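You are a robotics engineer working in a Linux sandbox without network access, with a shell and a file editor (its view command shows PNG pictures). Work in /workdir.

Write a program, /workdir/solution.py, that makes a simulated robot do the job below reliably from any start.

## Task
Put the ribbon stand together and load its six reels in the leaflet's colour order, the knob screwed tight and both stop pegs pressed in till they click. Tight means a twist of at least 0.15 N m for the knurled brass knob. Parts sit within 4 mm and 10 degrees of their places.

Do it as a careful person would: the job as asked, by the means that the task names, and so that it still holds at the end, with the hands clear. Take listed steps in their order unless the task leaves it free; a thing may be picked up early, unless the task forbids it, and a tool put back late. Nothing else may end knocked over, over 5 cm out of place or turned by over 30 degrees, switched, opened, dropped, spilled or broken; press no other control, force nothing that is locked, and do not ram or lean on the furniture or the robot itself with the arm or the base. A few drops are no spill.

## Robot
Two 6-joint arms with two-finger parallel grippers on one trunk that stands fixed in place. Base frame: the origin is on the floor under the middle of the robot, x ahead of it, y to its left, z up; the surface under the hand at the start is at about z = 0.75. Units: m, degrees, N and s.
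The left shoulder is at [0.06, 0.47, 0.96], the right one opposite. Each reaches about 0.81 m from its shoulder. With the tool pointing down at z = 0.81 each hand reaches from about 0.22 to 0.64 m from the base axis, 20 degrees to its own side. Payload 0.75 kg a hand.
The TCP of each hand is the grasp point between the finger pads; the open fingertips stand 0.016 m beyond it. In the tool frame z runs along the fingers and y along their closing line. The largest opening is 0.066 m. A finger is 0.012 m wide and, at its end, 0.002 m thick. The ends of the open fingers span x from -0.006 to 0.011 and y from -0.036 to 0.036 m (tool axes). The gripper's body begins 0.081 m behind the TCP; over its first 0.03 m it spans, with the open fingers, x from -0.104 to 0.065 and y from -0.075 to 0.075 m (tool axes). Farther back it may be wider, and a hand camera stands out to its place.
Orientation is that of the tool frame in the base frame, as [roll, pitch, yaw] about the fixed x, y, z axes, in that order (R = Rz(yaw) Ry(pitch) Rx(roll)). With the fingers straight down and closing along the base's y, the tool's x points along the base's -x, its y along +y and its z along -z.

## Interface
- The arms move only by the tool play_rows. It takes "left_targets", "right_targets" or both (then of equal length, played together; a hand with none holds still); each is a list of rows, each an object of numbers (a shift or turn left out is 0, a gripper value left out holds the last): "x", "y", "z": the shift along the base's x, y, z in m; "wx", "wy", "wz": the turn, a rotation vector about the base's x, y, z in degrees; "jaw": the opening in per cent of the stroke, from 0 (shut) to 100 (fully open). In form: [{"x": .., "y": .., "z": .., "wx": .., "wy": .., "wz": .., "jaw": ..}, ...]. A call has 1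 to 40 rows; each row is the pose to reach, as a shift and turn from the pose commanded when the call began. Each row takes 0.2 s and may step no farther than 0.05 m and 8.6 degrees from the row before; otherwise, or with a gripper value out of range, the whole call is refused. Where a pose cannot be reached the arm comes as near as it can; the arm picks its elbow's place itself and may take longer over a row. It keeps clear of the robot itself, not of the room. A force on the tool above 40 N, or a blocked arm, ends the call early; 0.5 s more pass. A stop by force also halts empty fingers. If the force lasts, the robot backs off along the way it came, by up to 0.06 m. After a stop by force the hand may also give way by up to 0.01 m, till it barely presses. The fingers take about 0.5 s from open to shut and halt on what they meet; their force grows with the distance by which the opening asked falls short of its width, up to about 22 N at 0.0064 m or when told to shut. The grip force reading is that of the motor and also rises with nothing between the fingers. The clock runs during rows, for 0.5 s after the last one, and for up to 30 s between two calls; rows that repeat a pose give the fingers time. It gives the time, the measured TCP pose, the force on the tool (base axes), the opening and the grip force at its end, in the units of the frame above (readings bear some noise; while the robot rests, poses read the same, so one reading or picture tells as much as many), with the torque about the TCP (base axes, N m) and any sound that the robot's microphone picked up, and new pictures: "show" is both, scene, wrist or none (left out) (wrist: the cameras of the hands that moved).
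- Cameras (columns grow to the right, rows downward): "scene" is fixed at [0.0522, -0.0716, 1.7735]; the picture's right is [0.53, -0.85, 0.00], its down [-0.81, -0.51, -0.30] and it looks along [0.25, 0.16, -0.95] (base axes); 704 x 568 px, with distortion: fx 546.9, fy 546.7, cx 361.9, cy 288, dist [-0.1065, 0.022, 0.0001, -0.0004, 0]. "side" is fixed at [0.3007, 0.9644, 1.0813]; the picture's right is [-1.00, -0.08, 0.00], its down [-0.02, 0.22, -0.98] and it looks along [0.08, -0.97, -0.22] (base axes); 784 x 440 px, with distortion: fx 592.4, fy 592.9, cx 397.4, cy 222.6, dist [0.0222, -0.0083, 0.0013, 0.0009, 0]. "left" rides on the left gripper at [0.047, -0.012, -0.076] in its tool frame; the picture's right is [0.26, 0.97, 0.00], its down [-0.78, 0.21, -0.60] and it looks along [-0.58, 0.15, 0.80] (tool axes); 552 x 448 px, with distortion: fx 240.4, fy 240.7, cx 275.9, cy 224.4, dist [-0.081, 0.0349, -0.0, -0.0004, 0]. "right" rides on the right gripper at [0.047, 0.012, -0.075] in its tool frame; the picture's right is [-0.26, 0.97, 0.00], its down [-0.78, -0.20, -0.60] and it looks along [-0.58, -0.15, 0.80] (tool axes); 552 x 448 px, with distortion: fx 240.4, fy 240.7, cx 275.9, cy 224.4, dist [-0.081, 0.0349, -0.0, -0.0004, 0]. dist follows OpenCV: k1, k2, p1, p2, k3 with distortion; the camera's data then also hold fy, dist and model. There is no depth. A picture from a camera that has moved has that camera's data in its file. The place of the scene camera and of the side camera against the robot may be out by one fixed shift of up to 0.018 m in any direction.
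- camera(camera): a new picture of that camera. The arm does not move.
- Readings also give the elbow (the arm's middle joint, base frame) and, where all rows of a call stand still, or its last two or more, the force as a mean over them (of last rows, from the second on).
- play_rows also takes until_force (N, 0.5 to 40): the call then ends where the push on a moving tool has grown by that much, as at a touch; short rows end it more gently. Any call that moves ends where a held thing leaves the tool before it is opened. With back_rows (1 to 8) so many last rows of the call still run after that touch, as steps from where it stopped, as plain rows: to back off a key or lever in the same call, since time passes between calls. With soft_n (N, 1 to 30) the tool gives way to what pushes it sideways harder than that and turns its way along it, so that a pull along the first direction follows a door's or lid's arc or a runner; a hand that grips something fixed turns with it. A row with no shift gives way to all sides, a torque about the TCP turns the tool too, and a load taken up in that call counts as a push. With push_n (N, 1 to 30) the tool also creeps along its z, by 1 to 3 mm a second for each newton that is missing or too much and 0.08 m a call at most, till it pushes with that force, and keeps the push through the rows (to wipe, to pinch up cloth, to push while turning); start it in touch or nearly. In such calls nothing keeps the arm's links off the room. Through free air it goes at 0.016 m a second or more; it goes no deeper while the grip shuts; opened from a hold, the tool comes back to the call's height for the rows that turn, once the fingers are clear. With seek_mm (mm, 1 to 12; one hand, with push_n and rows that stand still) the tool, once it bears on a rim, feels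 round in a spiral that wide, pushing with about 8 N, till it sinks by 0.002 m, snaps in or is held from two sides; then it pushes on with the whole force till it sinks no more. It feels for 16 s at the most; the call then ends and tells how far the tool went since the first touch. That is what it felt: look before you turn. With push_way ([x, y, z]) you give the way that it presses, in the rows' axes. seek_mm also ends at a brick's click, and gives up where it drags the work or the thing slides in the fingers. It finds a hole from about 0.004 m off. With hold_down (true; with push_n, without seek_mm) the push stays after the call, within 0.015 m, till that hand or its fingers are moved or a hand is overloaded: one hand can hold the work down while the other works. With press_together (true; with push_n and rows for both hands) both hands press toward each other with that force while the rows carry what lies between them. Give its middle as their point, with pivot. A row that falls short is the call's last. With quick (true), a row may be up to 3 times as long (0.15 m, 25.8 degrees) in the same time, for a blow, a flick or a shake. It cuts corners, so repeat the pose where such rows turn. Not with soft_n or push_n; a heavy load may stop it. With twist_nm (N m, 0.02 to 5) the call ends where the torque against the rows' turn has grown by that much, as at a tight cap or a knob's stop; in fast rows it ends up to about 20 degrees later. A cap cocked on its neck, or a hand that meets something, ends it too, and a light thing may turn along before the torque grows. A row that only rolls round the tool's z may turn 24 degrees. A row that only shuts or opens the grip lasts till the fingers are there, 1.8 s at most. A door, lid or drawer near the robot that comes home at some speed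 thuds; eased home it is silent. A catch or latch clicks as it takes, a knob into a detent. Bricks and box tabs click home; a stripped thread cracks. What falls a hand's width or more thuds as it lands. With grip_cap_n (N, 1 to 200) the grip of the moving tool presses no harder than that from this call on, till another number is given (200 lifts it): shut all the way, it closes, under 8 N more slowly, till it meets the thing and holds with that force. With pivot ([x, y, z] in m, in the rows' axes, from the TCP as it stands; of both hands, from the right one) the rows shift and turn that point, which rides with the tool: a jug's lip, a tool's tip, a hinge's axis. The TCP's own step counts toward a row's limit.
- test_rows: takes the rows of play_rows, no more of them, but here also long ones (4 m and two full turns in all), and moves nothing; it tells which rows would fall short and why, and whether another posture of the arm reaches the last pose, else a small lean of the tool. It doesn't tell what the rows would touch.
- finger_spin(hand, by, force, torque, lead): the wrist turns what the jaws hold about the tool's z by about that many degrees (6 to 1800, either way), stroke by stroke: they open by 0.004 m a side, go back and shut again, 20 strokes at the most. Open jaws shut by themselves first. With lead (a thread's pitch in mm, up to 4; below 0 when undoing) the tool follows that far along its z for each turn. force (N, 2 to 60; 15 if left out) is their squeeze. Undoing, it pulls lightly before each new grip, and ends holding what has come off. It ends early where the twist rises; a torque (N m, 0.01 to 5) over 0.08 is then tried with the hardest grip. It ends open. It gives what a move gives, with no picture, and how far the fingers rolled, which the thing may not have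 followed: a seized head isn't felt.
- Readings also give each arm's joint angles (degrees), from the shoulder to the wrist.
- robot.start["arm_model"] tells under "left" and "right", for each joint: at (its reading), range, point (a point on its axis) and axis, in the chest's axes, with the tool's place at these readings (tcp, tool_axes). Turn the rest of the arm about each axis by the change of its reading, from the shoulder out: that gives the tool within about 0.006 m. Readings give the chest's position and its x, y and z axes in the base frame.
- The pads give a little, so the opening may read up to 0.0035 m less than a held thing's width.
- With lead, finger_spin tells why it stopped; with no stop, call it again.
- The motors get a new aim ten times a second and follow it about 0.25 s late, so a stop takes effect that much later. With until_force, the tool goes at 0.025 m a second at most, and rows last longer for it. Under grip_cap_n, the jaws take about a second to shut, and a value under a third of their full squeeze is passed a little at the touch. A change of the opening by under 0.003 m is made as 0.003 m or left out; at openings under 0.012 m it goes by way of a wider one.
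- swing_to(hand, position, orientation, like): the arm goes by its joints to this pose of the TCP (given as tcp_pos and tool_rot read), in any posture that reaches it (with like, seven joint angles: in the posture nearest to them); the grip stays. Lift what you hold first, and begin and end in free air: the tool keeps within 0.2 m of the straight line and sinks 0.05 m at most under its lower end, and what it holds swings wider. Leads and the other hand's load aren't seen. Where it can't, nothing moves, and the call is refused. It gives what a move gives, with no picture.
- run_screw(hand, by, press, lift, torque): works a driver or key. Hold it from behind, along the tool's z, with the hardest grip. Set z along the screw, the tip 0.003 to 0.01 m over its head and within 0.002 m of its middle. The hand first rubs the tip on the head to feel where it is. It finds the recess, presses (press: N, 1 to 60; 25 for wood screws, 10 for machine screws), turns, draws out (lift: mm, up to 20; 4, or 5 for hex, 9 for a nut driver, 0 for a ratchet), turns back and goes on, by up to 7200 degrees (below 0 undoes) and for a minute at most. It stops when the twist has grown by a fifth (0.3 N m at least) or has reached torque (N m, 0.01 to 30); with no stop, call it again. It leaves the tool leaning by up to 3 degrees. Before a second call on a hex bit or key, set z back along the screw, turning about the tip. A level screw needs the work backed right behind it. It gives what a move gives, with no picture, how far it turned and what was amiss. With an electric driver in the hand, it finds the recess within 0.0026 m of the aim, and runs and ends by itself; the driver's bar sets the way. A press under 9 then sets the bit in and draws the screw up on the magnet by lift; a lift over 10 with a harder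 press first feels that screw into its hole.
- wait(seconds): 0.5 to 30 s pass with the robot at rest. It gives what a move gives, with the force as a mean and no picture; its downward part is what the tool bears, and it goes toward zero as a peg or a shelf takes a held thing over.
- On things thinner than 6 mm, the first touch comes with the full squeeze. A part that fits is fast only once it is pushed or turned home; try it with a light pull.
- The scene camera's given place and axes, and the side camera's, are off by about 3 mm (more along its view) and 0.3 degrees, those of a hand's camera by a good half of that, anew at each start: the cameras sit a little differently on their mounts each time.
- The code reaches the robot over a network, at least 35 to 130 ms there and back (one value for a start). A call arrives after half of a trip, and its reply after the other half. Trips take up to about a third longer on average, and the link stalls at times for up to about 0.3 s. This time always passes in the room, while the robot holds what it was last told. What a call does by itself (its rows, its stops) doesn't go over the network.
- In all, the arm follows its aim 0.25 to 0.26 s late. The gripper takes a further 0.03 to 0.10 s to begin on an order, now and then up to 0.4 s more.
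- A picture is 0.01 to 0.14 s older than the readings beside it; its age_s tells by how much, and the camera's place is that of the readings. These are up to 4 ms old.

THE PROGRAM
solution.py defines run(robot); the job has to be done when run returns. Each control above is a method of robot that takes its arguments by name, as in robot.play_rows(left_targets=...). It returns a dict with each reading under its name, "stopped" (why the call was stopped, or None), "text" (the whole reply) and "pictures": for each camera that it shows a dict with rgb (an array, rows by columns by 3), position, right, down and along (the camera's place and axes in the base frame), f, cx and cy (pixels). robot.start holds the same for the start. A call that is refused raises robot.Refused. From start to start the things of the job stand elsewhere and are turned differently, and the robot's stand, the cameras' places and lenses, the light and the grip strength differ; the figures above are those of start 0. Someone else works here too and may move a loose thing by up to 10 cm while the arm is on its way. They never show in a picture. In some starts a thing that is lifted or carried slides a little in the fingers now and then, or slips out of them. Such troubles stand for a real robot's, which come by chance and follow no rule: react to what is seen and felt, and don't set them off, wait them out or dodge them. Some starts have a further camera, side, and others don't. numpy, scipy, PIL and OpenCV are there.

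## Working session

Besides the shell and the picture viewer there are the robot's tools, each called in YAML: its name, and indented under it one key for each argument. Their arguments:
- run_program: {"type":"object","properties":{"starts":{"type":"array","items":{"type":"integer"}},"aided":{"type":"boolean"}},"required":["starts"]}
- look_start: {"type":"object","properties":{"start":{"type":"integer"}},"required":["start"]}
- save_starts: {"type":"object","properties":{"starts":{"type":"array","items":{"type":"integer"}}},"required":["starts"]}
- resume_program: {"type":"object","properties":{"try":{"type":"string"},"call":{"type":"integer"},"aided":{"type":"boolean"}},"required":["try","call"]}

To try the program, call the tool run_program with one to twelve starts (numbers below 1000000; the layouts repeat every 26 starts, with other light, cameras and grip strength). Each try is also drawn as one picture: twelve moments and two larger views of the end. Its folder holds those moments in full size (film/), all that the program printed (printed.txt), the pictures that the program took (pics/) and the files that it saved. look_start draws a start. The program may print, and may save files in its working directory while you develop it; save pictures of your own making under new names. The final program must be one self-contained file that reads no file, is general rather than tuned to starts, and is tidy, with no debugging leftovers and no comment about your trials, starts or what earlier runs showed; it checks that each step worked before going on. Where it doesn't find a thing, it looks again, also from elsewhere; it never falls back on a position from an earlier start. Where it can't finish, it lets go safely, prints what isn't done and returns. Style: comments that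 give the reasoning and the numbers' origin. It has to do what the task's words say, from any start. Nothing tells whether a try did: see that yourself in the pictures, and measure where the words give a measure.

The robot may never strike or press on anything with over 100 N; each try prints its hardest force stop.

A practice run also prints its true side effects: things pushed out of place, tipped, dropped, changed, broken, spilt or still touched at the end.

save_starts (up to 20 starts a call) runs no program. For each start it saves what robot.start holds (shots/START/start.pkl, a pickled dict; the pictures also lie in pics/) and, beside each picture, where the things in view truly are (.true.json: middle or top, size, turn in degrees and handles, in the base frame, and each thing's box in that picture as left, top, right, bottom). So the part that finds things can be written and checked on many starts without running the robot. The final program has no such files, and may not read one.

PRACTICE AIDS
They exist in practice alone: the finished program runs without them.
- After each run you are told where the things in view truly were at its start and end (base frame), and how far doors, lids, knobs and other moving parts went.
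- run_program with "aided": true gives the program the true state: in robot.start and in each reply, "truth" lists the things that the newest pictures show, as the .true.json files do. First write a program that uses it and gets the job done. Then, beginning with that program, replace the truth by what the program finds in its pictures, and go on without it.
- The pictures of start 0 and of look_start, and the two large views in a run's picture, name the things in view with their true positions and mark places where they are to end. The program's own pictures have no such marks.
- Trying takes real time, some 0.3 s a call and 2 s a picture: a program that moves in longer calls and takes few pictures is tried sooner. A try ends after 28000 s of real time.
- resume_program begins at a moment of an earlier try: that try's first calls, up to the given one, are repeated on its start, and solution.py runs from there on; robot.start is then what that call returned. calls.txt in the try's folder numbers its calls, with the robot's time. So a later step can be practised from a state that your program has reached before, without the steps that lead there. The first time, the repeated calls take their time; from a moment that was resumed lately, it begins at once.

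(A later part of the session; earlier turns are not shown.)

```bash
cd /workdir; cat src/g_plan.py src/h_hand.py src/z_main.py; cat exp/debug.py
```

```text
# ---------------------------------------------------------------------------
# Planning: which hand takes a part how, where it is handed over, and where the stand must stand.
# ---------------------------------------------------------------------------
STANDOFF = 0.07         # a hand looks at a part from this far back along its fingers
LIFT = 0.05             # and lifts it this far, over the other parts
PEEK = 0.022            # a held part hides the stud, so the hand looks past it from either side
RELAY_COST = 2.5        # putting a part down and taking it again, on the scale of Arm.strain

# A way holds a part's poses (stand axes) as it goes on, once for each turn that the part is free to make.
Way = namedtuple("Way", "kind poses costs")
Grasp = namedtuple("Grasp", "cost arm site hold")


def stud_way(kind, turns, height):
    """Down over the stud, for a part of that height."""
    top = STUD_TOP + height / 2
    run = pose(None, [(0, 0, top + 0.03), (0, PEEK, top + 0.012), (0, -PEEK, top + 0.012), (0, 0, SEAT + 0.024)])
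    return Way(kind, pose(rot_z(vec(*turns)))[:, None] @ run, np.zeros(len(turns)))


def end_way(kind, turn, points):
    """At an end of the bar, turned as `turn` says or up to 30 degrees off that about the part's axis."""
    spins = vec(0, 15, -15, 30, -30)
    return Way(kind, pose((turn @ rot_z(spins))[:, None], points), np.abs(spins) / 15)


def reel_way(end, place):
    return end_way(REEL, frame((end, 0, 0), -UP), [(end * x, 0, BAR_AXIS) for x in (0.16, place + 0.015)])


def peg_way(end):
    seated = BAR_AXIS + ROD_RADIUS + PEG_HEAD / 2
    return end_way(PEG, frame(UP, (end, 0, 0)), [(end * (PEG_HOLE + 0.02), 0, seated + 0.03), (end * PEG_HOLE, 0, seated)])


BAR_WAY = stud_way(BAR, (0, 180), HUB_HEIGHT)
KNOB_WAY = stud_way(KNOB, range(0, 360, 45), KNOB_HEIGHT)
END_WAYS = [way for end in (-1, 1) for way in (reel_way(end, REEL_PLACES[0]), peg_way(end))]


class Planner:
    def __init__(self, cell):
        self.cell = cell
        self.failures = Counter()       # a grasp that has failed gives way to the next best

    def way_costs(self, arm, way, part, stands, obstacles):
        """The cost of each turn of a way, for a part that lies so in the hand, at one stand pose or many."""
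        return arm.strain(stands[..., None, None, :, :] @ way.poses @ inv(part), way.kind.opening, obstacles) + way.costs

    def best_turn(self, arm, way, part):
        """The cost and the end pose of the best turn of a way, with the stand where it is."""
        costs = self.way_costs(arm, way, part, self.cell.stand.pose, self.cell.obstacles(*self.assembly()))
        return costs.min(), way.poses[costs.argmin(), -1]

    def assembly(self):
        stand = self.cell.stand
        return [part for part in self.cell.parts if part is stand or part.rides(stand)]

    def grasp_costs(self, arm, thing, sites, part, obstacles):
        """The cost of taking a part up from each site, or of putting it down there."""
        tools = sites @ inv(part)
        run = [tools @ pose(None, (0, 0, -back)) for back in (0.0, STANDOFF / 2, STANDOFF)] + [shifted(tools, LIFT * UP)]
        return arm.strain(np.stack(run, -3), thing.kind.opening, obstacles)

    def grasps(self, thing, avoid=()):
        """For each arm and hold, the best way to take a part from where it lies."""
        sites = np.array([turned(thing.pose, rot_z(spin)) for spin in thing.rest.spins])
        obstacles, found = self.cell.obstacles(thing, also=avoid), []
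        for arm, hold in product(self.cell.arms, thing.rest.holds):
            costs = self.grasp_costs(arm, thing, sites, hold.part, obstacles) + hold.cost
            costs += 0.7 * self.failures[thing, arm, id(hold)]
            if np.isfinite(costs.min()):
                found.append(Grasp(costs.min(), arm, sites[costs.argmin()], hold))
        return sorted(found, key=lambda grasp: grasp.cost)

    def best_few(self, grasps, count=4):
        return [grasp for arm in self.cell.arms for grasp in [g for g in grasps if g.arm is arm][:count]]

    def onward(self, rest, way):
        """The holds from a rest that lead onto the stand, as grasps with no site."""
        grasps = [Grasp(self.best_turn(arm, way, hold.part)[0] + hold.cost, arm, None, hold)
                  for arm, hold in product(self.cell.arms, rest.holds) if hold.final]
        return sorted((grasp for grasp in grasps if np.isfinite(grasp.cost)), key=lambda grasp: grasp.cost)

    def site_costs(self, thing, sites, things):
        """What it costs to lay a part at each site: it needs bare table, and room among the things."""
        balls = thing.shape.balls
        centres = moved_balls(sites, balls)
        bare = (self.cell.bare[cell_of(centres)] - balls[:, 3]).min(-1)
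        room = Obstacles(things, None).clearance(centres, balls[:, 3]).min(-1)
        # A peg may roll, so the edge of the table is kept at a distance.
        return np.where((bare > 0.012) & (room > 0.012), 2 * np.maximum(1 - bare / 0.05, 0) + (1 - room / 0.05), np.inf)

    def lay_down(self, thing, grasps, onward=None, avoid=()):
        """The best of the grasps and a site to lay the part at, from which one of `onward` takes it up again."""
        rest = thing.rest
        x, y = np.mgrid[0.24:0.66:0.025, -0.45:0.6:0.025].reshape(2, -1, 1)
        sites = rest.at(x, y, vec(*ALL_ROUND))
        costs = self.site_costs(thing, sites, self.cell.known(thing) + list(avoid))
        free = np.isfinite(costs).any(1)
        sites, costs = sites[free], costs[free] + np.linalg.norm(sites[free][..., :3, 3] - thing.pose[:3, 3], axis=-1)
        obstacles = Obstacles([other for other in self.cell.known(thing) if not other.rides(thing)] + list(avoid),
                              self.cell.clutter)
        if onward is not None:
            taking = np.min([np.full(costs.shape, np.inf)] + [
                self.grasp_costs(grasp.arm, thing, sites, grasp.hold.part, obstacles) + grasp.cost
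                for grasp in self.best_few(onward, 3)], axis=0)
            costs = costs + np.min([np.roll(taking, -spin // 15, 1) for spin in rest.spins], axis=0)
        sites, costs = sites[np.isfinite(costs)], costs[np.isfinite(costs)]
        best = (np.inf, None, None)
        for grasp in self.best_few(grasps) if len(sites) else ():
            total = costs + grasp.cost + self.grasp_costs(grasp.arm, thing, sites, grasp.hold.part, obstacles)
            best = min(best, (total.min(), grasp, sites[total.argmin()]), key=lambda entry: entry[0])
        return best

    def fetch(self, thing, way):
        """The grasp to begin with, and the site to lay the part at if that grasp doesn't lead onto the stand."""
        grasps, onward = self.grasps(thing), self.onward(thing.rest, way)
        best = min([(grasp.cost + next_.cost - grasp.hold.cost, grasp, None) for grasp, next_ in product(grasps, onward)
                    if grasp.arm is next_.arm and grasp.hold is next_.hold] + [(np.inf, None, None)],
                   key=lambda entry: entry[0])
        if best[0] > RELAY_COST + 1.0:
            cost, grasp, site = self.lay_down(thing, grasps, onward)
            best = min(best, (cost + RELAY_COST, grasp, site), key=lambda entry: entry[0])
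        return best

    def work_costs(self, stands, ways):
        """How awkward the ways are, each with its best arm, for each of these poses of the stand."""
        obstacles = Obstacles([self.cell.leaflet, self.cell.platform], self.cell.clutter)
        costs = np.zeros(len(stands))
        for way in ways:
            able = np.isfinite(costs)
            part = way.kind.rests[0].holds[0].part
            costs[able] += np.min([self.way_costs(arm, way, part, stands[able], obstacles).min(-1)
                                   for arm in self.cell.arms], axis=0)
        return costs

    def stand_site(self, ways):
        """The cost, the grasp and the site for moving the stand to where the ways are easy."""
        cell, stand = self.cell, self.cell.stand
        x, y, turn = np.mgrid[0.28:0.6:0.015, -0.3:0.4:0.015, -90:91:15].reshape(3, -1)
        sites = stand.rest.at(x, y, stand.yaw() + turn)
        loose = cell.loose()
        fixed = [thing for thing in cell.known(*loose, *self.assembly()) if thing.carrier is None]
        costs = self.site_costs(stand, sites, fixed) + np.abs(turn) / 90
        costs += 4 * np.linalg.norm(sites[:, :3, 3] - stand.pose[:3, 3], axis=1)
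        sites, costs = sites[np.isfinite(costs)], costs[np.isfinite(costs)]
        for part in loose:
            # A part in the way must be laid aside; one close by is harder to take.
            gaps = self.gaps(sites, part)
            costs += np.where(gaps < 0.012, RELAY_COST, 1.5 * np.maximum(1 - gaps / 0.05, 0))
        costs += self.work_costs(sites, ways)
        shortlist = np.argsort(costs)[:min(400, np.isfinite(costs).sum())]
        sites, costs = sites[shortlist], costs[shortlist]
        best = (np.inf, None, None)
        for grasp in self.best_few(self.grasps(stand), 8) if len(sites) else ():
            total = costs + grasp.cost + self.grasp_costs(grasp.arm, stand, sites, grasp.hold.part,
                                                          Obstacles(fixed, cell.clutter))
            best = min(best, (total.min(), grasp, sites[total.argmin()]), key=lambda entry: entry[0])
        return best

    def gaps(self, stands, part):
        """How far a part lies from the stand at each of these poses."""
        balls = part.shape.balls
        centres = moved_balls(inv(stands) @ part.pose, balls)
        return (self.cell.stand.shape.distance(centres) - balls[:, 3]).min(-1)


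# ---------------------------------------------------------------------------
# Handling: taking parts up, laying them down, and moving the stand.
# ---------------------------------------------------------------------------
class Handler:
    def __init__(self, cell):
        self.cell, self.planner = cell, Planner(cell)

    def pick(self, part, grasp):
        """Come in along the fingers, looking twice on the way, grip the part and lift it."""
        cell, arm, held = self.cell, grasp.arm, grasp.hold.part
        middle = apply(inv(held), GRIP) * UP        # the point of the part's axis between the pads

        def tool(back):
            return part.pose @ inv(held) @ pose(None, (0, 0, -back))

        part.put(grasp.site)
        self.planner.failures[part, arm, id(grasp.hold)] += 1
        cell.move(arm, tool(STANDOFF), part.kind.opening)
        arm.way_out = arm.pose
        for back, reach in ((0.03, 0.02), (0.0, 0.004)):
            cell.watch(arm.look(), part, reach, middle)
            arm.settle(tool(back), way=arm.pose[:3, 2], within=0.001, tries=3)
            if gap(arm.pose, tool(back))[0] > 0.005:
                raise Trouble(f"the {arm.hand} hand does not get to the {part.name}")
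        arm.set_jaw(0.0, 4)
        # The pads centre the part and square it.
        shift = (apply(inv(arm.pose) @ part.pose, middle) - apply(held, middle)) * (1, 0, 1)
        part.put(arm.pose @ shifted(held, shift), arm)
        cell.check_grip(arm)
        arm.way_out = shifted(arm.pose, LIFT * UP)
        arm.withdraw()
        cell.measure_hold(arm, arm.look())
        self.planner.failures[part, arm, id(grasp.hold)] -= 1

    def put_down(self, arm, site):
        """Lower the held part at a site till the table bears it, and let go."""
        cell, part = self.cell, self.cell.held(arm)

        def tool(up):
            T = site @ inv(part.local)
            tips = np.vstack([apply(T, on_finger(FINGER_BLADE, sign, arm.width)) for sign in (-1, 1)])
            return shifted(T, (up + max(0.0, TABLE + 0.002 - tips[:, 2].min())) * UP)

        cell.move(arm, tool(LIFT))
        cell.measure_hold(arm, arm.look())
        arm.way_out = arm.pose
        arm.glide(tool(0.01), rest=0)
        # The table's height is known to some 1.5 mm, and the soft arm takes up that much.
        arm.glide(tool(-0.0015), 0.003)
        arm.relax()
        part.put(part.levelled(shifted(part.pose, (site[2, 3] - part.pose[2, 3]) * UP)))
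        self.let_go(arm, part.kind.opening, arm.pose @ pose(None, (0, 0, -STANDOFF)))

    def let_go(self, arm, opening, way_out):
        arm.way_out = way_out
        arm.set_jaw(opening)
        arm.withdraw()

    def set_down(self, arm, onward=None):
        """Find a site for the held part, as it lies in the fingers now, and put it there."""
        part = self.cell.held(arm)
        for held, next_ in product((part.local, part.rest.holds[0].part), (onward, None)):
            _, _, site = self.planner.lay_down(part, [Grasp(0.0, arm, None, Hold(held, 0.0, False))], next_)
            if site is not None:
                part.put(arm.pose @ held, arm)
                return self.put_down(arm, site)
        raise Trouble(f"there is no room for the {part.name}")

    def lay_aside(self, part, avoid):
        """Move a part to where it can still be taken when something stands as `avoid` says."""
        _, grasp, site = self.planner.lay_down(part, self.planner.grasps(part), avoid=avoid)
        if grasp is None:
            raise Trouble(f"the {part.name} can't be moved out of the way")
        self.pick(part, grasp)
        self.put_down(grasp.arm, site)
        self.cell.survey()

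    def fetch(self, part, way):
        """Get the part into a hand so that it can go its way; gives the arm and the turn that suits the way best.

        No hand reaches all of the table and both ends of the bar, so the part may be handed over by way of the table.
        """
        cell, planner = self.cell, self.planner
        for _ in range(4):
            if part.carrier is None:
                cell.require(part)
                _, grasp, site = planner.fetch(part, way)
                if grasp is None:
                    self.free(part)
                    continue
                self.pick(part, grasp)
                if site is not None:
                    self.put_down(grasp.arm, site)
                    cell.survey()
                    continue
            arm = part.carrier
            cost, end = planner.best_turn(arm, way, part.local)
            if np.isfinite(cost) and any(hold.final and hold.near(part.local) for hold in part.rest.holds):
                return arm, end[:3, :3]
            self.set_down(arm, planner.onward(part.rest, way))
            cell.survey()
        raise Trouble(f"no hand gets a good hold of the {part.name}")

    def free(self, part):
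        """Clear away the nearest neighbour of a part that no hand can get at."""
        room = Thing("room", Kind(Shape().rod(2, (0, 0, 0), 0.02, 0.07, "card")), place=pose(None, part.pose[:3, 3]))
        near = [(other.shape.distance(apply(inv(other.pose), part.pose[:3, 3])), other)
                for other in self.cell.loose() if other is not part and self.planner.grasps(other)]
        distance, other = min(near, key=lambda entry: entry[0], default=(np.inf, None))
        if distance > 0.1:
            raise Trouble(f"no hand can get at the {part.name}")
        self.lay_aside(other, [room])

    def place_stand(self, ways, bearable):
        """Carry the stand to where the ways are easy, if they cost more than `bearable` where it is."""
        cell, planner, stand = self.cell, self.planner, self.cell.stand
        for _ in range(8):
            cell.require(stand)
            cost = planner.work_costs(stand.pose[None], ways)[0]
            if cost <= bearable:
                return
            _, grasp, site = planner.stand_site(ways)
            if grasp is None or planner.work_costs(site[None], ways)[0] > cost - 1.0:
                break
            in_way = [part for part in cell.loose() if planner.gaps(site, part) < 0.012]
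            if in_way:
                self.lay_aside(in_way[0], [Thing("room", LOADED, place=site)])
            else:
                self.pick(stand, grasp)
                self.put_down(grasp.arm, site)
                cell.survey()
        if not np.isfinite(cost):
            raise Trouble("the stand can't be brought within reach of both hands")

    def clear_round_stand(self):
        """Move the parts that would be hard to get at once the stand is loaded."""
        room = [Thing("room", LOADED, place=self.cell.stand.pose)]
        for part in self.cell.loose():
            now, later = (min([grasp.cost for grasp in self.planner.grasps(part, avoid)] + [np.inf]) for avoid in ((), room))
            if later > now + RELAY_COST:
                self.lay_aside(part, room)


def run(robot):
    job, steps = Job(Cell(robot)), None
    try:
        job.attempt("finding the arms' errors", job.cell.calibrate, 3)
        job.attempt("reading the leaflet", job.cell.require, 2)
        steps = job.steps()
        while steps:
            job.attempt(steps[0].name, partial(job.do, steps))
            steps.pop(0)
    except Trouble as trouble:
        print(trouble)
    with suppress(Trouble):
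        job.finish()
    if steps == []:
        print("Done: the stand is together, loaded and pegged.")
    else:
        print("Not done:", ", ".join(step.name for step in steps) if steps else "all of the job")


# ======================= development only: logging, overlays, resume =======================
import pickle, os, sys, time, traceback
np.set_printoptions(precision=1, suppress=True, linewidth=200)
class D:
    n = 0; t = 0.0; k = 0; truth = []; job = None; pics = {}; log = None; last = None
def log(*a):
    D.log.write(f"{D.n:4d} {D.t:6.1f} " + " ".join(str(x) for x in a) + "\n"); D.log.flush()
_print = print
def print(*a):
    _print(f"[{D.n}]", *a); log("!!!", *a)
def true_of(name):
    key = {"stand": "stand base", "knob": "knurled", "spare block": "peg block"}.get(name, name.replace(" reel", " ribbon reel"))
    return [t for t in D.truth if key in t["name"] and "yaw" in t]
def true_rel(name):
    s = true_of("stand"); out = []
    for t in true_of(name):
        if name == "stand" or not s: out.append(f"{t['centre']} y{t['yaw']:.0f} t{t['tilt']}")
        else:
            S = pose(rot_z(s[0]["yaw"]), (*s[0]["centre"][:2], TABLE)); out.append(f"{apply(inv(S), t['centre'])*1000} y{wrap(t['yaw']-s[0]['yaw']):.0f} t{t['tilt']}")
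    return " ".join(out)
_call = Cell.call
def call(self, control, **kw):
    try: r = _call(self, control, **kw)
    except Refusal as e:
        log("REFUSED", str(e)[:200]); raise
    D.n += 1; D.t = r.get("t", D.t); D.last = r
    if r.get("pictures") and r.get("truth"): D.truth = r["truth"]
    extra = [l[:160] for l in r["text"].split("\n") if not l.startswith(("t:", "left_", "right_", "chest", "stops so far", "left joints", "right joints", "taken", "truth"))]
    if extra and control != "camera": log("  >>", control, extra)
    return r
Cell.call = call
_pic_init = Picture.__init__
def pic_init(self, data):
    _pic_init(self, data); self.no = D.n; self.raw = {k: v for k, v in data.items() if k != "rgb"}
Picture.__init__ = pic_init
_fit_thing = fit_thing
def fit_thing(picture, thing, guesses, spread, reach, others, axes=np.eye(3), tries=3):
    fit = _fit_thing(picture, thing, guesses, spread, reach, others, axes, tries)
    who = sys._getframe(1).f_code.co_name
    if who not in ("search", "landmarks", "survey") or (who == "survey" and fit.share < 0.6):
        G = guesses[0]
        log(f"    fit {who} {thing.name} pic {picture.no} share {fit.share:.2f} n {fit.amount:.0f} off", (fit.pose - G)[:3, 3] * 1000, rotvec(fit.pose[:3, :3] @ G[:3, :3].T))
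        pickle.dump((picture.no, who, thing.name, D.job.cell.parts.index(thing), picture.raw, picture.place, np.packbits(picture.hidden), list(guesses), spread, reach, axes, fit.pose,
                     [(D.job.cell.parts.index(o) if o in D.job.cell.parts else -1, o.pose, o.rides(thing)) for o in others], thing.pose), D.fits)
        D.fits.flush()
        if picture.no not in D.pics:
            D.pics[picture.no] = 1; cv2.imwrite(f"ov/{picture.no:04d}.png", picture.rgb.astype(np.uint8)[:, :, ::-1])
    return fit
def wrap_method(cls, name, before=None, after=None):
    old = getattr(cls, name)
    def new(self, *a, **k):
        if before: before(self, *a, **k)
        n = D.n; r = old(self, *a, **k)
        if after: after(self, r, D.n - n, *a, **k)
        return r
    setattr(cls, name, new)
def desc(g):
    T = g.site @ inv(g.hold.part); return f"{g.arm.hand} tilt {angle_between(T[:3,2],-UP):.0f} cost {g.cost:.1f} at {g.site[:3,3]*1000} final {g.hold.final}"
def rel(cell, part): 
    r = inv(cell.stand.pose) @ part.pose; return f"{r[:3,3]*1000} z{r[:3,2]*57.3} x{r[:3,0]*57.3}"
def force(a): return np.array(D.last.get(a.hand + "_ft_force", [0, 0, 0]))
wrap_method(Arm, "settle", after=lambda s, r, n, T, tip=GRIP, *a, **k: log("  settle", r, n, (apply(s.pose, tip) - apply(T, tip)) * 1000, f"{gap(s.pose,T)[1]:.1f}", "q", s.q))
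wrap_method(Arm, "roll", after=lambda s, r, n, *a, **k: log("  roll", f"q6 {s.q[5]:.0f} lag {s.aim[5]-s.q[5]:.1f} tq", s.torque[2], "F", force(s), "w", s.width, s.pose[:3, 3] * 1000))
wrap_method(Arm, "travel", after=lambda s, r, n, goal, *a, **k: log("  travel", s.hand, n, "miss", (s.pose - s.tool(goal))[:3, 3] * 1000, "q", s.q))
wrap_method(Arm, "set_jaw", after=lambda s, r, n, *a, **k: log("  jaw", a, s.width))
wrap_method(Arm, "play", after=lambda s, r, n, *a, **k: k.get("push_way") and log("  push", k["push_n"], s.pose[:3, 3] * 1000, "F", force(s)))
wrap_method(Handler, "pick", before=lambda s, p, g: log("PICK", p.name, desc(g)),
            after=lambda s, r, n, p, g: log("  held", p.name, g.arm.width, (p.local - g.hold.part)[:3, 3] * 1000, rotvec(p.local[:3, :3] @ g.hold.part[:3, :3].T)))
wrap_method(Handler, "put_down", before=lambda s, a, site: log("PUT", s.cell.held(a).name, site[:3, 3] * 1000, f"{bearing(site[:3,0]):.0f}"))
wrap_method(Job, "advance", after=lambda s, r, n, a, T, slack: log("  advance lag", (a.pose - T)[:3, 3] * 1000, "F", force(a)))
def sighted(s, r, n, a, *x):
    p = s.cell.held(a)
    if p: log("  sight", p.name, rel(s.cell, p), "TRUE", true_rel(p.name))
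wrap_method(Job, "sight", after=lambda s, r, n, a, *x: sys._getframe(2).f_code.co_name != "sight_end" and sighted(s, r, n, a))
wrap_method(Job, "sight_end", after=sighted)
wrap_method(Job, "seen_on_stand", after=lambda s, r, n, pic, p, *a: log("  on stand", p.name, r[:3, 3] * 1000, f"yaw {bearing(r[:3,0]):.1f}", "TRUE", true_rel(p.name)))
def surveyed(c, r, n, *a):
    bad = []
    for p in c.parts:
        ts = true_of(p.name)
        if p.carrier is None and not p.known: bad.append(p.name + " unknown")
        elif p.carrier is None and ts:
            d = min(norm((p.pose[:3, 3] - t["centre"])[:2]) for t in ts)
            if d > 0.012: bad.append(f"{p.name} off {d*1000:.0f}")
    log("survey", bad)
wrap_method(Cell, "survey", after=surveyed)
wrap_method(Cell, "find", after=lambda c, r, n, pic, p: log("    find", p.name, r, p.pose[:3, 3] * 1000 if r else "", p.kind.rests.index(p.rest), "pic", pic.no))
wrap_method(Cell, "calibrate", after=lambda c, r, n: log("calibrated", [a.offset for a in c.arms], [(a.mount - a.given_mount)[:3, 3] * 1000 for a in c.arms], c.order))
def dump(job, steps):
    c = job.cell; who = lambda t: None if t.carrier is None else t.carrier.hand if isinstance(t.carrier, Arm) else c.parts.index(t.carrier)
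    pickle.dump(dict(arms=[{k: getattr(a, k) for k in ("offset", "table", "bias", "aim", "given_mount", "mount", "way_out", "q", "width")} for a in c.arms],
                     parts=[(t.local, who(t), t.kind.rests.index(t.rest), t.missing) for t in c.parts], leaflet=c.leaflet.local,
                     cell={k: getattr(c, k) for k in ("order", "scene_error")}, maps=(c.bare.astype(np.float16), c.clutter.astype(np.float16)), left=len(steps)), open(f"ov/state_{D.n:04d}.pkl", "wb"))
def restore(job, st):
    c = job.cell
    for a, d in zip(c.arms, st["arms"]): a.__dict__.update(d)
    for t, (local, who, rest, missing) in zip(c.parts, st["parts"]):
        t.local, t.rest, t.missing = local, t.kind.rests[rest], missing
        t.carrier = None if who is None else c.arms[list(SIDE).index(who)] if isinstance(who, str) else c.parts[who]
    c.leaflet.local = st["leaflet"]; c.__dict__.update(st["cell"]); c.bare, c.clutter = (m.astype(float) for m in st["maps"])
wrap_method(Job, "do", before=lambda s, steps: (log("=== STEP", steps[0].name, f"cpu {time.process_time():.0f}"), dump(s, steps)))
_job_init = Job.__init__
def job_init(self, cell):
    _job_init(self, cell); D.job = self
Job.__init__ = job_init
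_run = run
def run(robot):
    os.makedirs("ov", exist_ok=True); D.log = open("log.txt", "w"); D.fits = open("ov/fits.pkl", "wb"); D.truth = robot.start.get("truth", [])
    try:
        if robot.start.get("t", 1) == 0: return _run(robot)
        st = pickle.load(open("/workdir/v/state.pkl", "rb")); D.n = st["call"] + 3
        robot.start = robot.wait(seconds=0.5); robot.start["pictures"] = {h: robot.camera(camera=h)["pictures"][h] for h in SIDE}
        job = Job(Cell(robot)); restore(job, st); steps = job.steps()[-st["left"]:]
        for _ in range(st.get("count", 99)):
            if steps: job.attempt(steps[0].name, partial(job.do, steps), st.get("tries", 7)); steps.pop(0)
    except Exception:
        log(traceback.format_exc()); _print(traceback.format_exc()[-600:])
    finally:
        _print(f"calls {D.n} t {D.t:.0f} cpu {time.process_time():.0f}")
```

```bash
cd /workdir; cat src/b_fit.py; sed -n 1,158p src/a_geom.py
```

```text
# ---------------------------------------------------------------------------
# Pictures, and fitting the edges of a known shape to them.
# ---------------------------------------------------------------------------
class Picture:
    """One camera picture with its lens and the place that the robot gives for it."""

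    def __init__(self, data):
        self.rgb = np.asarray(data["rgb"], np.float32)
        self.soft = cv2.GaussianBlur(self.rgb, (0, 0), 0.7)
        self.height, self.width = self.rgb.shape[:2]
        self.f = float(data["f"])
        self.K = np.array([[self.f, 0, data["cx"]], [0, data.get("fy", self.f), data["cy"]], [0, 0, 1]])
        self.dist = np.array(data.get("dist", np.zeros(5)), float)
        self.place = pose(frame(data["along"], data["right"]), data["position"])
        self.hidden = np.zeros((self.height, self.width), bool)

    def showing(self, rgb):
        """The same view with other pixels, and nothing masked."""
        other = copy.copy(self)
        other.__dict__.pop("slopes", None)
        other.rgb, other.soft, other.hidden = rgb, cv2.GaussianBlur(rgb, (0, 0), 0.7), np.zeros_like(self.hidden)
        return other

    @cached_property
    def slopes(self):
        """The colours' slopes along columns and rows, as a share of the brightness."""
        image = cv2.GaussianBlur(self.rgb, (0, 0), 1.8)
        scale = ~self.hidden[..., None] / (image.mean(2, keepdims=True) + 20.0)
        return [(np.gradient(image, axis=k) * scale).astype(np.float32) for k in (1, 0)]

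    def project(self, points):
        """Pixels of points given in the camera's axes."""
        points = np.asarray(points, float)
        xy = np.clip(points[..., :2] / np.maximum(points[..., 2:], 1e-4), -2.5, 2.5)
        x, y = xy[..., 0], xy[..., 1]
        k1, k2, p1, p2, k3 = self.dist
        r2 = x * x + y * y
        gain = 1 + r2 * (k1 + r2 * (k2 + r2 * k3))
        u = x * gain + 2 * p1 * x * y + p2 * (r2 + 2 * x * x)
        v = y * gain + 2 * p2 * x * y + p1 * (r2 + 2 * y * y)
        return np.stack([self.K[0, 0] * u + self.K[0, 2], self.K[1, 1] * v + self.K[1, 2]], -1)

    def rays(self, pixels):
        """Directions (z = 1) in the camera's axes for pixels."""
        xy = cv2.undistortPoints(np.asarray(pixels, float).reshape(-1, 1, 2), self.K, self.dist)[:, 0]
        return np.column_stack([xy, np.ones(len(xy))])

    def sample(self, image, pixels):
        pixels = np.asarray(pixels, np.float32)
        return cv2.remap(image, pixels[..., 0], pixels[..., 1], cv2.INTER_LINEAR, borderMode=cv2.BORDER_REPLICATE)

    def shows(self, pixels):
        """Which pixels lie inside the picture and off the fingers."""
        u, v = np.rint(pixels[..., 0]).astype(int), np.rint(pixels[..., 1]).astype(int)
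        inside = (u > 2) & (v > 2) & (u < self.width - 3) & (v < self.height - 3)
        return inside & ~self.hidden[np.clip(v, 0, self.height - 1), np.clip(u, 0, self.width - 1)]


# Which way the colour (R, G, B) changes on leaving one stuff for another.
# Red against blue tells wood from the grey table without heeding shadows.
ANY_STEP = vec(0, 0, 0)
LIGHTER = vec(0.45, 0.45, 0.45)
COOLER = vec(-1.0, 0.2, 0.8)


def colour_step(inside, outside):
    if inside == outside:
        return ANY_STEP
    if (inside, outside) == ("beech", "walnut"):
        return -LIGHTER
    if inside == "steel":
        return -COOLER if outside in ("walnut", "beech") else ANY_STEP
    if inside == "brass":
        return vec(-0.3, -0.5, 1.0) if outside == "table" else ANY_STEP
    if inside in ("walnut", "beech") and outside in ("table", "steel"):
        return COOLER
    return ANY_STEP


# A box from `low` to `high`, or (with `axis`) a round rod between them.
Solid = namedtuple("Solid", "low high stuff axis radius sides rounded", defaults=(None, 0.0, False, 0.0))


class Shape:
    """A part as boxes and round rods along its own axes, with flat marks on their faces."""

    def __init__(self, spacing=0.002):
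        self.spacing = spacing
        self.solids = []
        self.fixed = []

    def _add(self, points, along, face_a, face_b, out, solid, step):
        columns = [np.broadcast_to(c, points.shape) for c in (points, along, face_a, face_b, out, step)]
        self.fixed.append(np.column_stack(columns + [np.full(len(points), solid)]))

    def _between(self, a, b):
        count = max(2, int(norm(b - a) / self.spacing))
        return a + np.outer((np.arange(count) + 0.5) / count, b - a)

    def _around(self, axis, radius):
        count = max(20, int(2 * math.pi * radius / self.spacing))
        turn = np.arange(count) * 2 * math.pi / count
        radial = np.zeros((count, 3))
        radial[:, (axis + 1) % 3], radial[:, (axis + 2) % 3] = np.cos(turn), np.sin(turn)
        return radial, np.cross(np.eye(3)[axis], radial)

    def box(self, low, high, stuff, edges=True):
        ends = np.array([low, high], float)
        self.solids.append(Solid(*ends, stuff))
        for i, j, k in ((0, 1, 2), (1, 2, 0), (2, 0, 1)) if edges else ():
            for a, b in product((0, 1), repeat=2):
                line = ends.copy()
                line[:, j], line[:, k] = ends[a, j], ends[b, k]
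                face_a, face_b = np.eye(3)[j] * (2 * a - 1), np.eye(3)[k] * (2 * b - 1)
                self._add(self._between(*line), np.eye(3)[i], face_a, face_b, face_a + face_b,
                          len(self.solids) - 1, ANY_STEP)
        return self

    def rod(self, axis, start, length, radius, stuff, rims=(0, 1), sides=True, rounded=0.0):
        """Rounded rims lie that much further in, and show as an edge only in outline."""
        start = np.array(start, float)
        direction = np.eye(3)[axis]
        self.solids.append(Solid(start, start + length * direction, stuff, axis, radius, sides, rounded))
        radial, along = self._around(axis, radius)
        for end in rims:
            cap = direction * (2 * end - 1)
            points = start + end * length * direction + radius * radial - rounded * (cap + radial)
            self._add(points, along, cap, radial, cap + radial, len(self.solids) - 1, ANY_STEP)
        return self

    def ring(self, centre, axis, facing, radius, step):
        """A circle drawn on a face; `step` is the change of colour going outward."""
        radial, along = self._around(axis, radius)
        face = facing * np.eye(3)[axis]
        self._add(np.array(centre, float) + radius * radial, along, face, face, radial, -1, step)

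    def line(self, a, b, face, out, step):
        """A straight edge drawn on a face; `step` is the change of colour going toward `out`."""
        self._add(self._between(a, b), unit(b - a), face, face, unit(out), -1, step)

    def patch(self, centre, half_a, half_b, face, step):
        """A rectangle drawn on a face."""
        centre, half_a, half_b = (np.array(v, float) for v in (centre, half_a, half_b))
        for out, along in ((half_a, half_b), (-half_a, half_b), (half_b, half_a), (-half_b, half_a)):
            self.line(centre + out - along, centre + out + along, face, out, step)

    def distance(self, points):
        """How far points lie outside the shape."""
        least = np.inf
        for s in self.solids:
            beyond = list(np.moveaxis(np.abs(points - (s.low + s.high) / 2) - (s.high - s.low) / 2, -1, 0))
            if s.axis is not None:
                beyond = [beyond.pop(s.axis), np.hypot(*beyond) - s.radius]
            outside = np.sqrt(sum(np.maximum(b, 0) ** 2 for b in beyond))
            least = np.minimum(least, outside + np.minimum(np.max(beyond, axis=0), 0))
        return least

    @cached_property
    def size(self):
        """No point of the shape lies further than this from its origin."""
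        return max(norm(np.maximum(np.abs(s.low), np.abs(s.high))) + s.radius for s in self.solids)

    def apparent(self, X):
        """Half the angle that the shape fills at most, seen at pose X."""
        return 180.0 if self.size > norm(X[:3, 3]) else math.degrees(math.asin(self.size / norm(X[:3, 3])))

    @cached_property
    def balls(self):
        """Balls (x, y, z, radius) that roughly fill the shape."""
        balls = []
        for s in self.solids:
            half = np.maximum((s.high - s.low) / 2, s.radius * (np.arange(3) != s.axis))
            radius = max(half.min(), 0.004)
            room = np.maximum(half - radius, 0)
            for offset in product(*(np.linspace(-r, r, int(np.ceil(r / radius / 1.5)) + 1) for r in room)):
                balls.append((*((s.low + s.high) / 2 + offset), radius))
        return np.array(balls)

    def spans(self, eye, rays):
        """Where each ray (eye + t * ray) enters and leaves each solid; row 0 stands for no solid."""
        rays = np.where(np.abs(rays) < 1e-9, 1e-9, rays)
        enter, leave = [np.full(len(rays), np.inf)], [np.full(len(rays), -np.inf)]
        for s in self.solids:
            t = np.stack([(s.low - eye) / rays, (s.high - eye) / rays])
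            if s.axis is None:
                near, far = t.min(0).max(1), t.max(0).min(1)
            else:
                across = [k for k in range(3) if k != s.axis]
                o, d = (eye - s.low)[across], rays[:, across]
                a, b = (d * d).sum(1), d @ o
                root = b * b - a * (o @ o - s.radius ** 2)
                half = np.where(root > 0, np.sqrt(np.abs(root)), -1.0)
                near = np.maximum((-b - half) / a, t.min(0)[:, s.axis])
                far = np.minimum((-b + half) / a, t.max(0)[:, s.axis])
            hit = (far > near) & (far > 0)
            enter.append(np.where(hit, near, np.inf))
            leave.append(np.where(hit, far, -np.inf))
        return np.array(enter), np.array(leave)

    def hides(self, eye, points):
        """Which points lie behind the shape; a graze of under 1 mm is an edge of its own."""
        rays = points - eye
        length = np.linalg.norm(rays, axis=1)
        enter, leave = self.spans(eye, rays / length[:, None])
        return (np.minimum(leave, length) - enter > 0.001).any(0)

    def edges(self, eye):
        """The edge points that face `eye`: place, direction, outward side, colour step and solid.

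        The solid is -1 for all points but those of the outline.
        """
        rows = list(self.fixed)
        for index, s in enumerate(self.solids):
            if not s.sides:
                continue
            direction = np.eye(3)[s.axis]
            toward = (eye - s.low) * (1 - direction)
            cos = s.radius / norm(toward)
            for sign in (-1, 1) if cos < 1 else ():
                out = cos * unit(toward) + sign * math.sqrt(1 - cos * cos) * np.cross(direction, unit(toward))
                points = self._between(s.low, s.high) + s.radius * out
                columns = (points, direction, toward, -toward, out, ANY_STEP)
                rows.append(np.column_stack([np.broadcast_to(c, points.shape) for c in columns]
                                            + [np.full(len(points), index)]))
        rows = np.vstack(rows)
        points, along, face_a, face_b, out, step = np.split(rows[:, :18], 6, axis=1)
        solid = rows[:, 18].astype(int)
        view = (eye - points) / np.linalg.norm(eye - points, axis=1)[:, None]
        front_a, front_b = (face_a * view).sum(1), (face_b * view).sum(1)
        outline = (front_a > 0) != (front_b > 0)
        rounded = np.array([s.rounded for s in self.solids] + [0.0])[solid]
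        keep = np.where(solid < 0, front_a > 0.15, outline | ((front_a > 0) & (rounded == 0)))
        keep &= np.abs((along * view).sum(1)) < 0.97
        keep[keep] = ~self.hides(eye, (points + rounded[:, None] * out)[keep])
        return points[keep], along[keep], out[keep], step[keep], np.where(outline, solid, -1)[keep]


def visible_edges(picture, shape, X, screens=()):
    """Edge points of `shape` at pose X (camera axes), with their pixels and outward picture normals.

    `screens` are (shape, pose) pairs of other things that may stand in front or behind.
    """
    points, along, out, step, solid = shape.edges(inv(X)[:3, 3])
    seen = apply(X, points)
    pixels = picture.project(seen)
    keep = (seen[:, 2] > 0.02) & picture.shows(pixels)
    for other, Y in screens:
        keep[keep] = ~other.hides(inv(Y)[:3, 3], apply(inv(Y), seen[keep]))
    points, along, out, step, solid, pixels = (a[keep] for a in (points, along, out, step, solid, pixels))
    past = apply(X, points + 0.001 * out)
    layers = [(shape, X), *screens]
    stuffs = [stuff for other, _ in layers for stuff in ["table"] + [s.stuff for s in other.solids]]
    behind = np.vstack([other.spans(inv(Y)[:3, 3], past @ Y[:3, :3])[0] for other, Y in layers]).argmin(0)
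    for own, other in set(zip(solid[solid >= 0], behind[solid >= 0])):
        step[(solid == own) & (behind == other)] = colour_step(shape.solids[own].stuff, stuffs[other])
    tangent = picture.project(apply(X, points + 1e-4 * along)) - pixels
    stretch = np.linalg.norm(tangent, axis=1) + 1e-9
    normal = tangent[:, ::-1] * (1, -1) / stretch[:, None]
    normal *= np.sign(((picture.project(apply(X, points + 1e-4 * out)) - pixels) * normal).sum(1) + 1e-12)[:, None]
    # Points closer than 3 px share their error, so they count for less; so do edges of unknown colours.
    weight = np.minimum(1.0, stretch * 1e4 * shape.spacing / 3.0) * np.where(step.any(1), 1.0, 0.5)
    return points, pixels, normal, step, weight


def edge_profiles(picture, pixels, normal, step, offsets):
    """How strongly the expected colour step shows at each offset along each normal."""
    spots = pixels[:, None] + offsets[None, :, None] * normal[:, None]
    side = normal[:, None, ::-1] * (1, -1)
    colours = sum(picture.sample(picture.soft, spots + k * side) for k in (-1, 0, 1)) / 3
    slope = np.gradient(colours, offsets, axis=1)
    response = np.where(step.any(1)[:, None], (slope * step[:, None]).sum(2), 0.6 * np.linalg.norm(slope, axis=2))
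    return response * picture.shows(spots), colours.mean(2)


def twist(X, delta):
    """X moved by a turn (rad) and a shift (m) given in its own axes."""
    return X @ pose(cv2.Rodrigues(delta[:3])[0], delta[3:])


class Fit:
    """A fitted pose in the camera's axes, the share of the expected edges that were found, and their amount."""

    def __init__(self, X, share=0.0, amount=0.0):
        self.X, self.share, self.amount = X, share, amount


def fit_shape(picture, shape, X, spread, reaches=(8, 5, 3, 2, 2), screens=(), prior=None):
    """Refine pose X (camera axes) so that the shape's edges lie on the picture's.

    `spread` gives how far the pose may stray from `prior` (X if left out): three turns in
    degrees and three shifts in m, in the shape's axes. `reaches` are the search widths in px.
    """
    prior = X if prior is None else prior
    stiffness = 1.0 / np.concatenate([np.radians(spread[:3]), spread[3:]]) ** 2
    result = Fit(X)
    for reach in reaches:
        points, pixels, normal, step, weight = visible_edges(picture, shape, X, screens)
        if len(points) < 8:
            return Fit(X)
        offsets = np.arange(-reach - 1, reach + 1.01, 0.5)
        response, light = edge_profiles(picture, pixels, normal, step, offsets)
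        contrast = response / (light + 20.0)
        peak = np.zeros(response.shape, bool)
        peak[:, 1:-1] = (response[:, 1:-1] >= response[:, :-2]) & (response[:, 1:-1] > response[:, 2:])
        # A step of 1.5 % of the brightness per px stands clear of the grain.
        merit = np.where(peak & (contrast > 0.015), contrast / (np.abs(contrast) + 0.06), 0.0)
        best = (merit * np.exp(-0.5 * (offsets / (0.8 * reach)) ** 2)).argmax(1).clip(1, len(offsets) - 2)
        rows = np.arange(len(best))
        a, b, c = (response[rows, best + k] for k in (-1, 0, 1))
        found = offsets[best] + 0.25 * np.clip((a - c) / np.minimum(a - 2 * b + c, -1e-6), -1, 1)
        trust = weight * merit[rows, best]
        goal = (pixels * normal).sum(1) + found
        probes = [twist(X, d) for d in np.eye(6) * 1e-5]
        J = np.column_stack([((picture.project(apply(P, points)) - pixels) * normal).sum(1) / 1e-5 for P in probes])
        for scale in (0.6 * reach, 0.4 * reach, 0.25 * reach):
            miss = goal - (picture.project(apply(X, points)) * normal).sum(1)
            w = trust / (1 + (miss / max(scale, 0.6)) ** 2) ** 2 / 0.5 ** 2
            away = inv(prior) @ X
            away = np.concatenate([cv2.Rodrigues(away[:3, :3])[0][:, 0], away[:3, :3].T @ away[:3, 3]])
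            H = J.T @ (J * w[:, None]) + np.diag(stiffness)
            X = twist(X, np.linalg.solve(H, J.T @ (w * miss) - stiffness * away))
        amount = float(weight[(trust > 0) & (np.abs(miss) < 1.0)].sum())
        result = Fit(X, amount / weight.sum(), amount)
    return result


def slide_search(picture, shape, X, reach, screens=(), count=1):
    """Poses near X, turned about the camera, whose edges best meet the picture's within `reach` px."""
    points, pixels, normal, step, weight = visible_edges(picture, shape, X, screens)
    if len(points) < 8:
        return [X]
    every = slice(None, None, max(1, len(points) // 150))
    seen, normal, step, weight = apply(X, points[every]), normal[every], step[every], weight[every]
    axes = frame(seen.mean(0), (1, 0, 0))
    grid = np.arange(-reach, reach + 0.1, 2.0)
    turns = np.stack(np.meshgrid(grid, grid), -1).reshape(-1, 2) / picture.f
    turns = Rotation.from_rotvec(turns @ axes[:, :2].T).as_matrix()
    spots = picture.project(seen @ turns.transpose(0, 2, 1))
    slope = sum(picture.sample(picture.slopes[k], spots) * normal[:, k, None] for k in (0, 1))
    contrast = np.where(step.any(1), np.maximum((slope * step).sum(2), 0), 0.6 * np.linalg.norm(slope, axis=2))
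    score = ((contrast / (contrast + 0.03)) @ weight).reshape(len(grid), -1)
    tops = np.flatnonzero(score == ndimage.maximum_filter(score, 5))
    return [pose(turns[k]) @ X for k in tops[np.argsort(-score.ravel()[tops])][:count]]


import copy
import math
from collections import Counter, namedtuple
from contextlib import suppress
from functools import cached_property, partial
from itertools import product

import cv2
import numpy as np
from scipy import ndimage
from scipy.optimize import least_squares, linear_sum_assignment
from scipy.spatial.transform import Rotation

# ---------------------------------------------------------------------------
# Geometry helpers. A pose is a 4 x 4 matrix; lengths in m, angles in degrees.
# ---------------------------------------------------------------------------
UP = np.array([0.0, 0.0, 1.0])


def vec(*values):
    return np.array(values, float)


def norm(v):
    return math.sqrt(float(np.dot(v, v)))


def unit(v):
    return np.asarray(v, float) / max(norm(v), 1e-12)


def wrap(angle):
    return (angle + 180.0) % 360.0 - 180.0


def heading(angle):
    return vec(math.cos(math.radians(angle)), math.sin(math.radians(angle)), 0.0)


def bearing(v):
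    return np.degrees(np.arctan2(v[..., 1], v[..., 0]))


def angle_between(a, b):
    return math.degrees(math.acos(max(-1.0, min(1.0, unit(a) @ unit(b)))))


def rot(rotvec):
    return cv2.Rodrigues(np.radians(np.asarray(rotvec, float)))[0]


def rotvec(R):
    return Rotation.from_matrix(R).as_rotvec(degrees=True)


def about(axis, angle):
    """The rotation about axis 0, 1 or 2. Like pose, inv, forward and inverse, it takes one or many."""
    c, s = np.cos(np.radians(angle)), np.sin(np.radians(angle))
    i, j = (axis + 1) % 3, (axis + 2) % 3
    R = np.zeros(np.shape(angle) + (3, 3))
    R[..., axis, axis], R[..., i, i], R[..., j, j], R[..., j, i], R[..., i, j] = 1.0, c, c, s, -s
    return R


rot_x, rot_y, rot_z = (partial(about, axis) for axis in range(3))


def turn_onto(a, b):
    """The smallest rotation that takes direction a to direction b."""
    return rot(unit(np.cross(a, b)) * angle_between(a, b))


def pose(R=None, p=(0, 0, 0)):
    R = np.eye(3) if R is None else R
    T = np.zeros(np.broadcast_shapes(R.shape[:-2], np.shape(p)[:-1]) + (4, 4))
    T[..., :3, :3], T[..., :3, 3], T[..., 3, 3] = R, p, 1.0
    return T


def inv(T):
    return np.linalg.inv(T)


def apply(T, points):
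    return np.asarray(points, float) @ T[:3, :3].T + T[:3, 3]


def shifted(T, shift):
    return pose(T[..., :3, :3], T[..., :3, 3] + shift)


def turned(T, R, pivot=(0, 0, 0)):
    """T turned by R (base axes) about its own point `pivot`."""
    R = R @ T[:3, :3]
    return pose(R, apply(T, pivot) - R @ np.asarray(pivot, float))


def between(A, B, share):
    """The pose that lies `share` of the way from A to B."""
    return pose(rot(share * rotvec(B[:3, :3] @ A[:3, :3].T)) @ A[:3, :3], A[:3, 3] + share * (B[:3, 3] - A[:3, 3]))


def gap(A, B):
    """Distance and angle between two poses."""
    return norm(A[:3, 3] - B[:3, 3]), norm(rotvec(A[:3, :3] @ B[:3, :3].T))


def frame(z, x):
    """Rotation whose z axis is z and whose x axis lies as near to x as it can."""
    z = unit(z)
    x = unit(np.asarray(x, float) - z * (z @ x))
    return np.column_stack([x, np.cross(z, x), z])


# ---------------------------------------------------------------------------
# Arm kinematics. Link lengths and ranges are those of robot.start["arm_model"];
# its third joint is locked and left out.
# ---------------------------------------------------------------------------
SIDE = {"left": 1.0, "right": -1.0}
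UPPER_ARM = vec(0.0595, 0.0, 0.3)
FOREARM = 0.3
WRIST_TO_TCP = 0.2
JOINT_LOW = vec(-175, -104, 2, -175, -105, -175)
JOINT_HIGH = vec(175, 70, 178, 175, 126, 175)


def shoulder(hand):
    return vec(0.06, 0.47 * SIDE[hand], 0.96)


def forward(hand, q):
    """Tool pose, elbow and wrist for six joint angles."""
    s = SIDE[hand]
    R = rot_z(-s * q[..., 0])
    elbow = shoulder(hand) + R @ rot_y(q[..., 1]) @ UPPER_ARM
    R = R @ rot_y(q[..., 1] + q[..., 2])
    wrist = elbow + FOREARM * R[..., 2]
    R = R @ rot_z(-s * q[..., 3]) @ rot_y(q[..., 4]) @ rot_z(-s * q[..., 5])
    return pose(R, wrist + WRIST_TO_TCP * R[..., 2]), elbow, wrist


def inverse(hand, T):
    """The elbow-up posture with the wrist bent forward that reaches T, ranges unchecked.

    Out of reach it gives a straight elbow, which lies outside the range that is used.
    """
    def arccos(x):
        return np.degrees(np.arccos(np.clip(x, -1.0, 1.0)))

    s = SIDE[hand]
    w = T[..., :3, 3] - WRIST_TO_TCP * T[..., :3, 2] - shoulder(hand)
    upper, reach = norm(UPPER_ARM), np.linalg.norm(w, axis=-1)
    crank = arccos(UPPER_ARM[2] / upper)
    elbow = crank + arccos((reach ** 2 - upper ** 2 - FOREARM ** 2) / (2 * upper * FOREARM))
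    lift = arccos(w[..., 2] / reach) - crank - arccos((reach ** 2 + upper ** 2 - FOREARM ** 2) / (2 * upper * reach))
    M = np.swapaxes(rot_z(bearing(w)) @ rot_y(lift + elbow), -1, -2) @ T[..., :3, :3]
    spin = bearing(M[..., 2, :] * (-1, 1, 1))
    return np.stack([-s * bearing(w), lift, elbow, -s * bearing(M[..., 2]), arccos(M[..., 2, 2]), -s * spin], -1)
```

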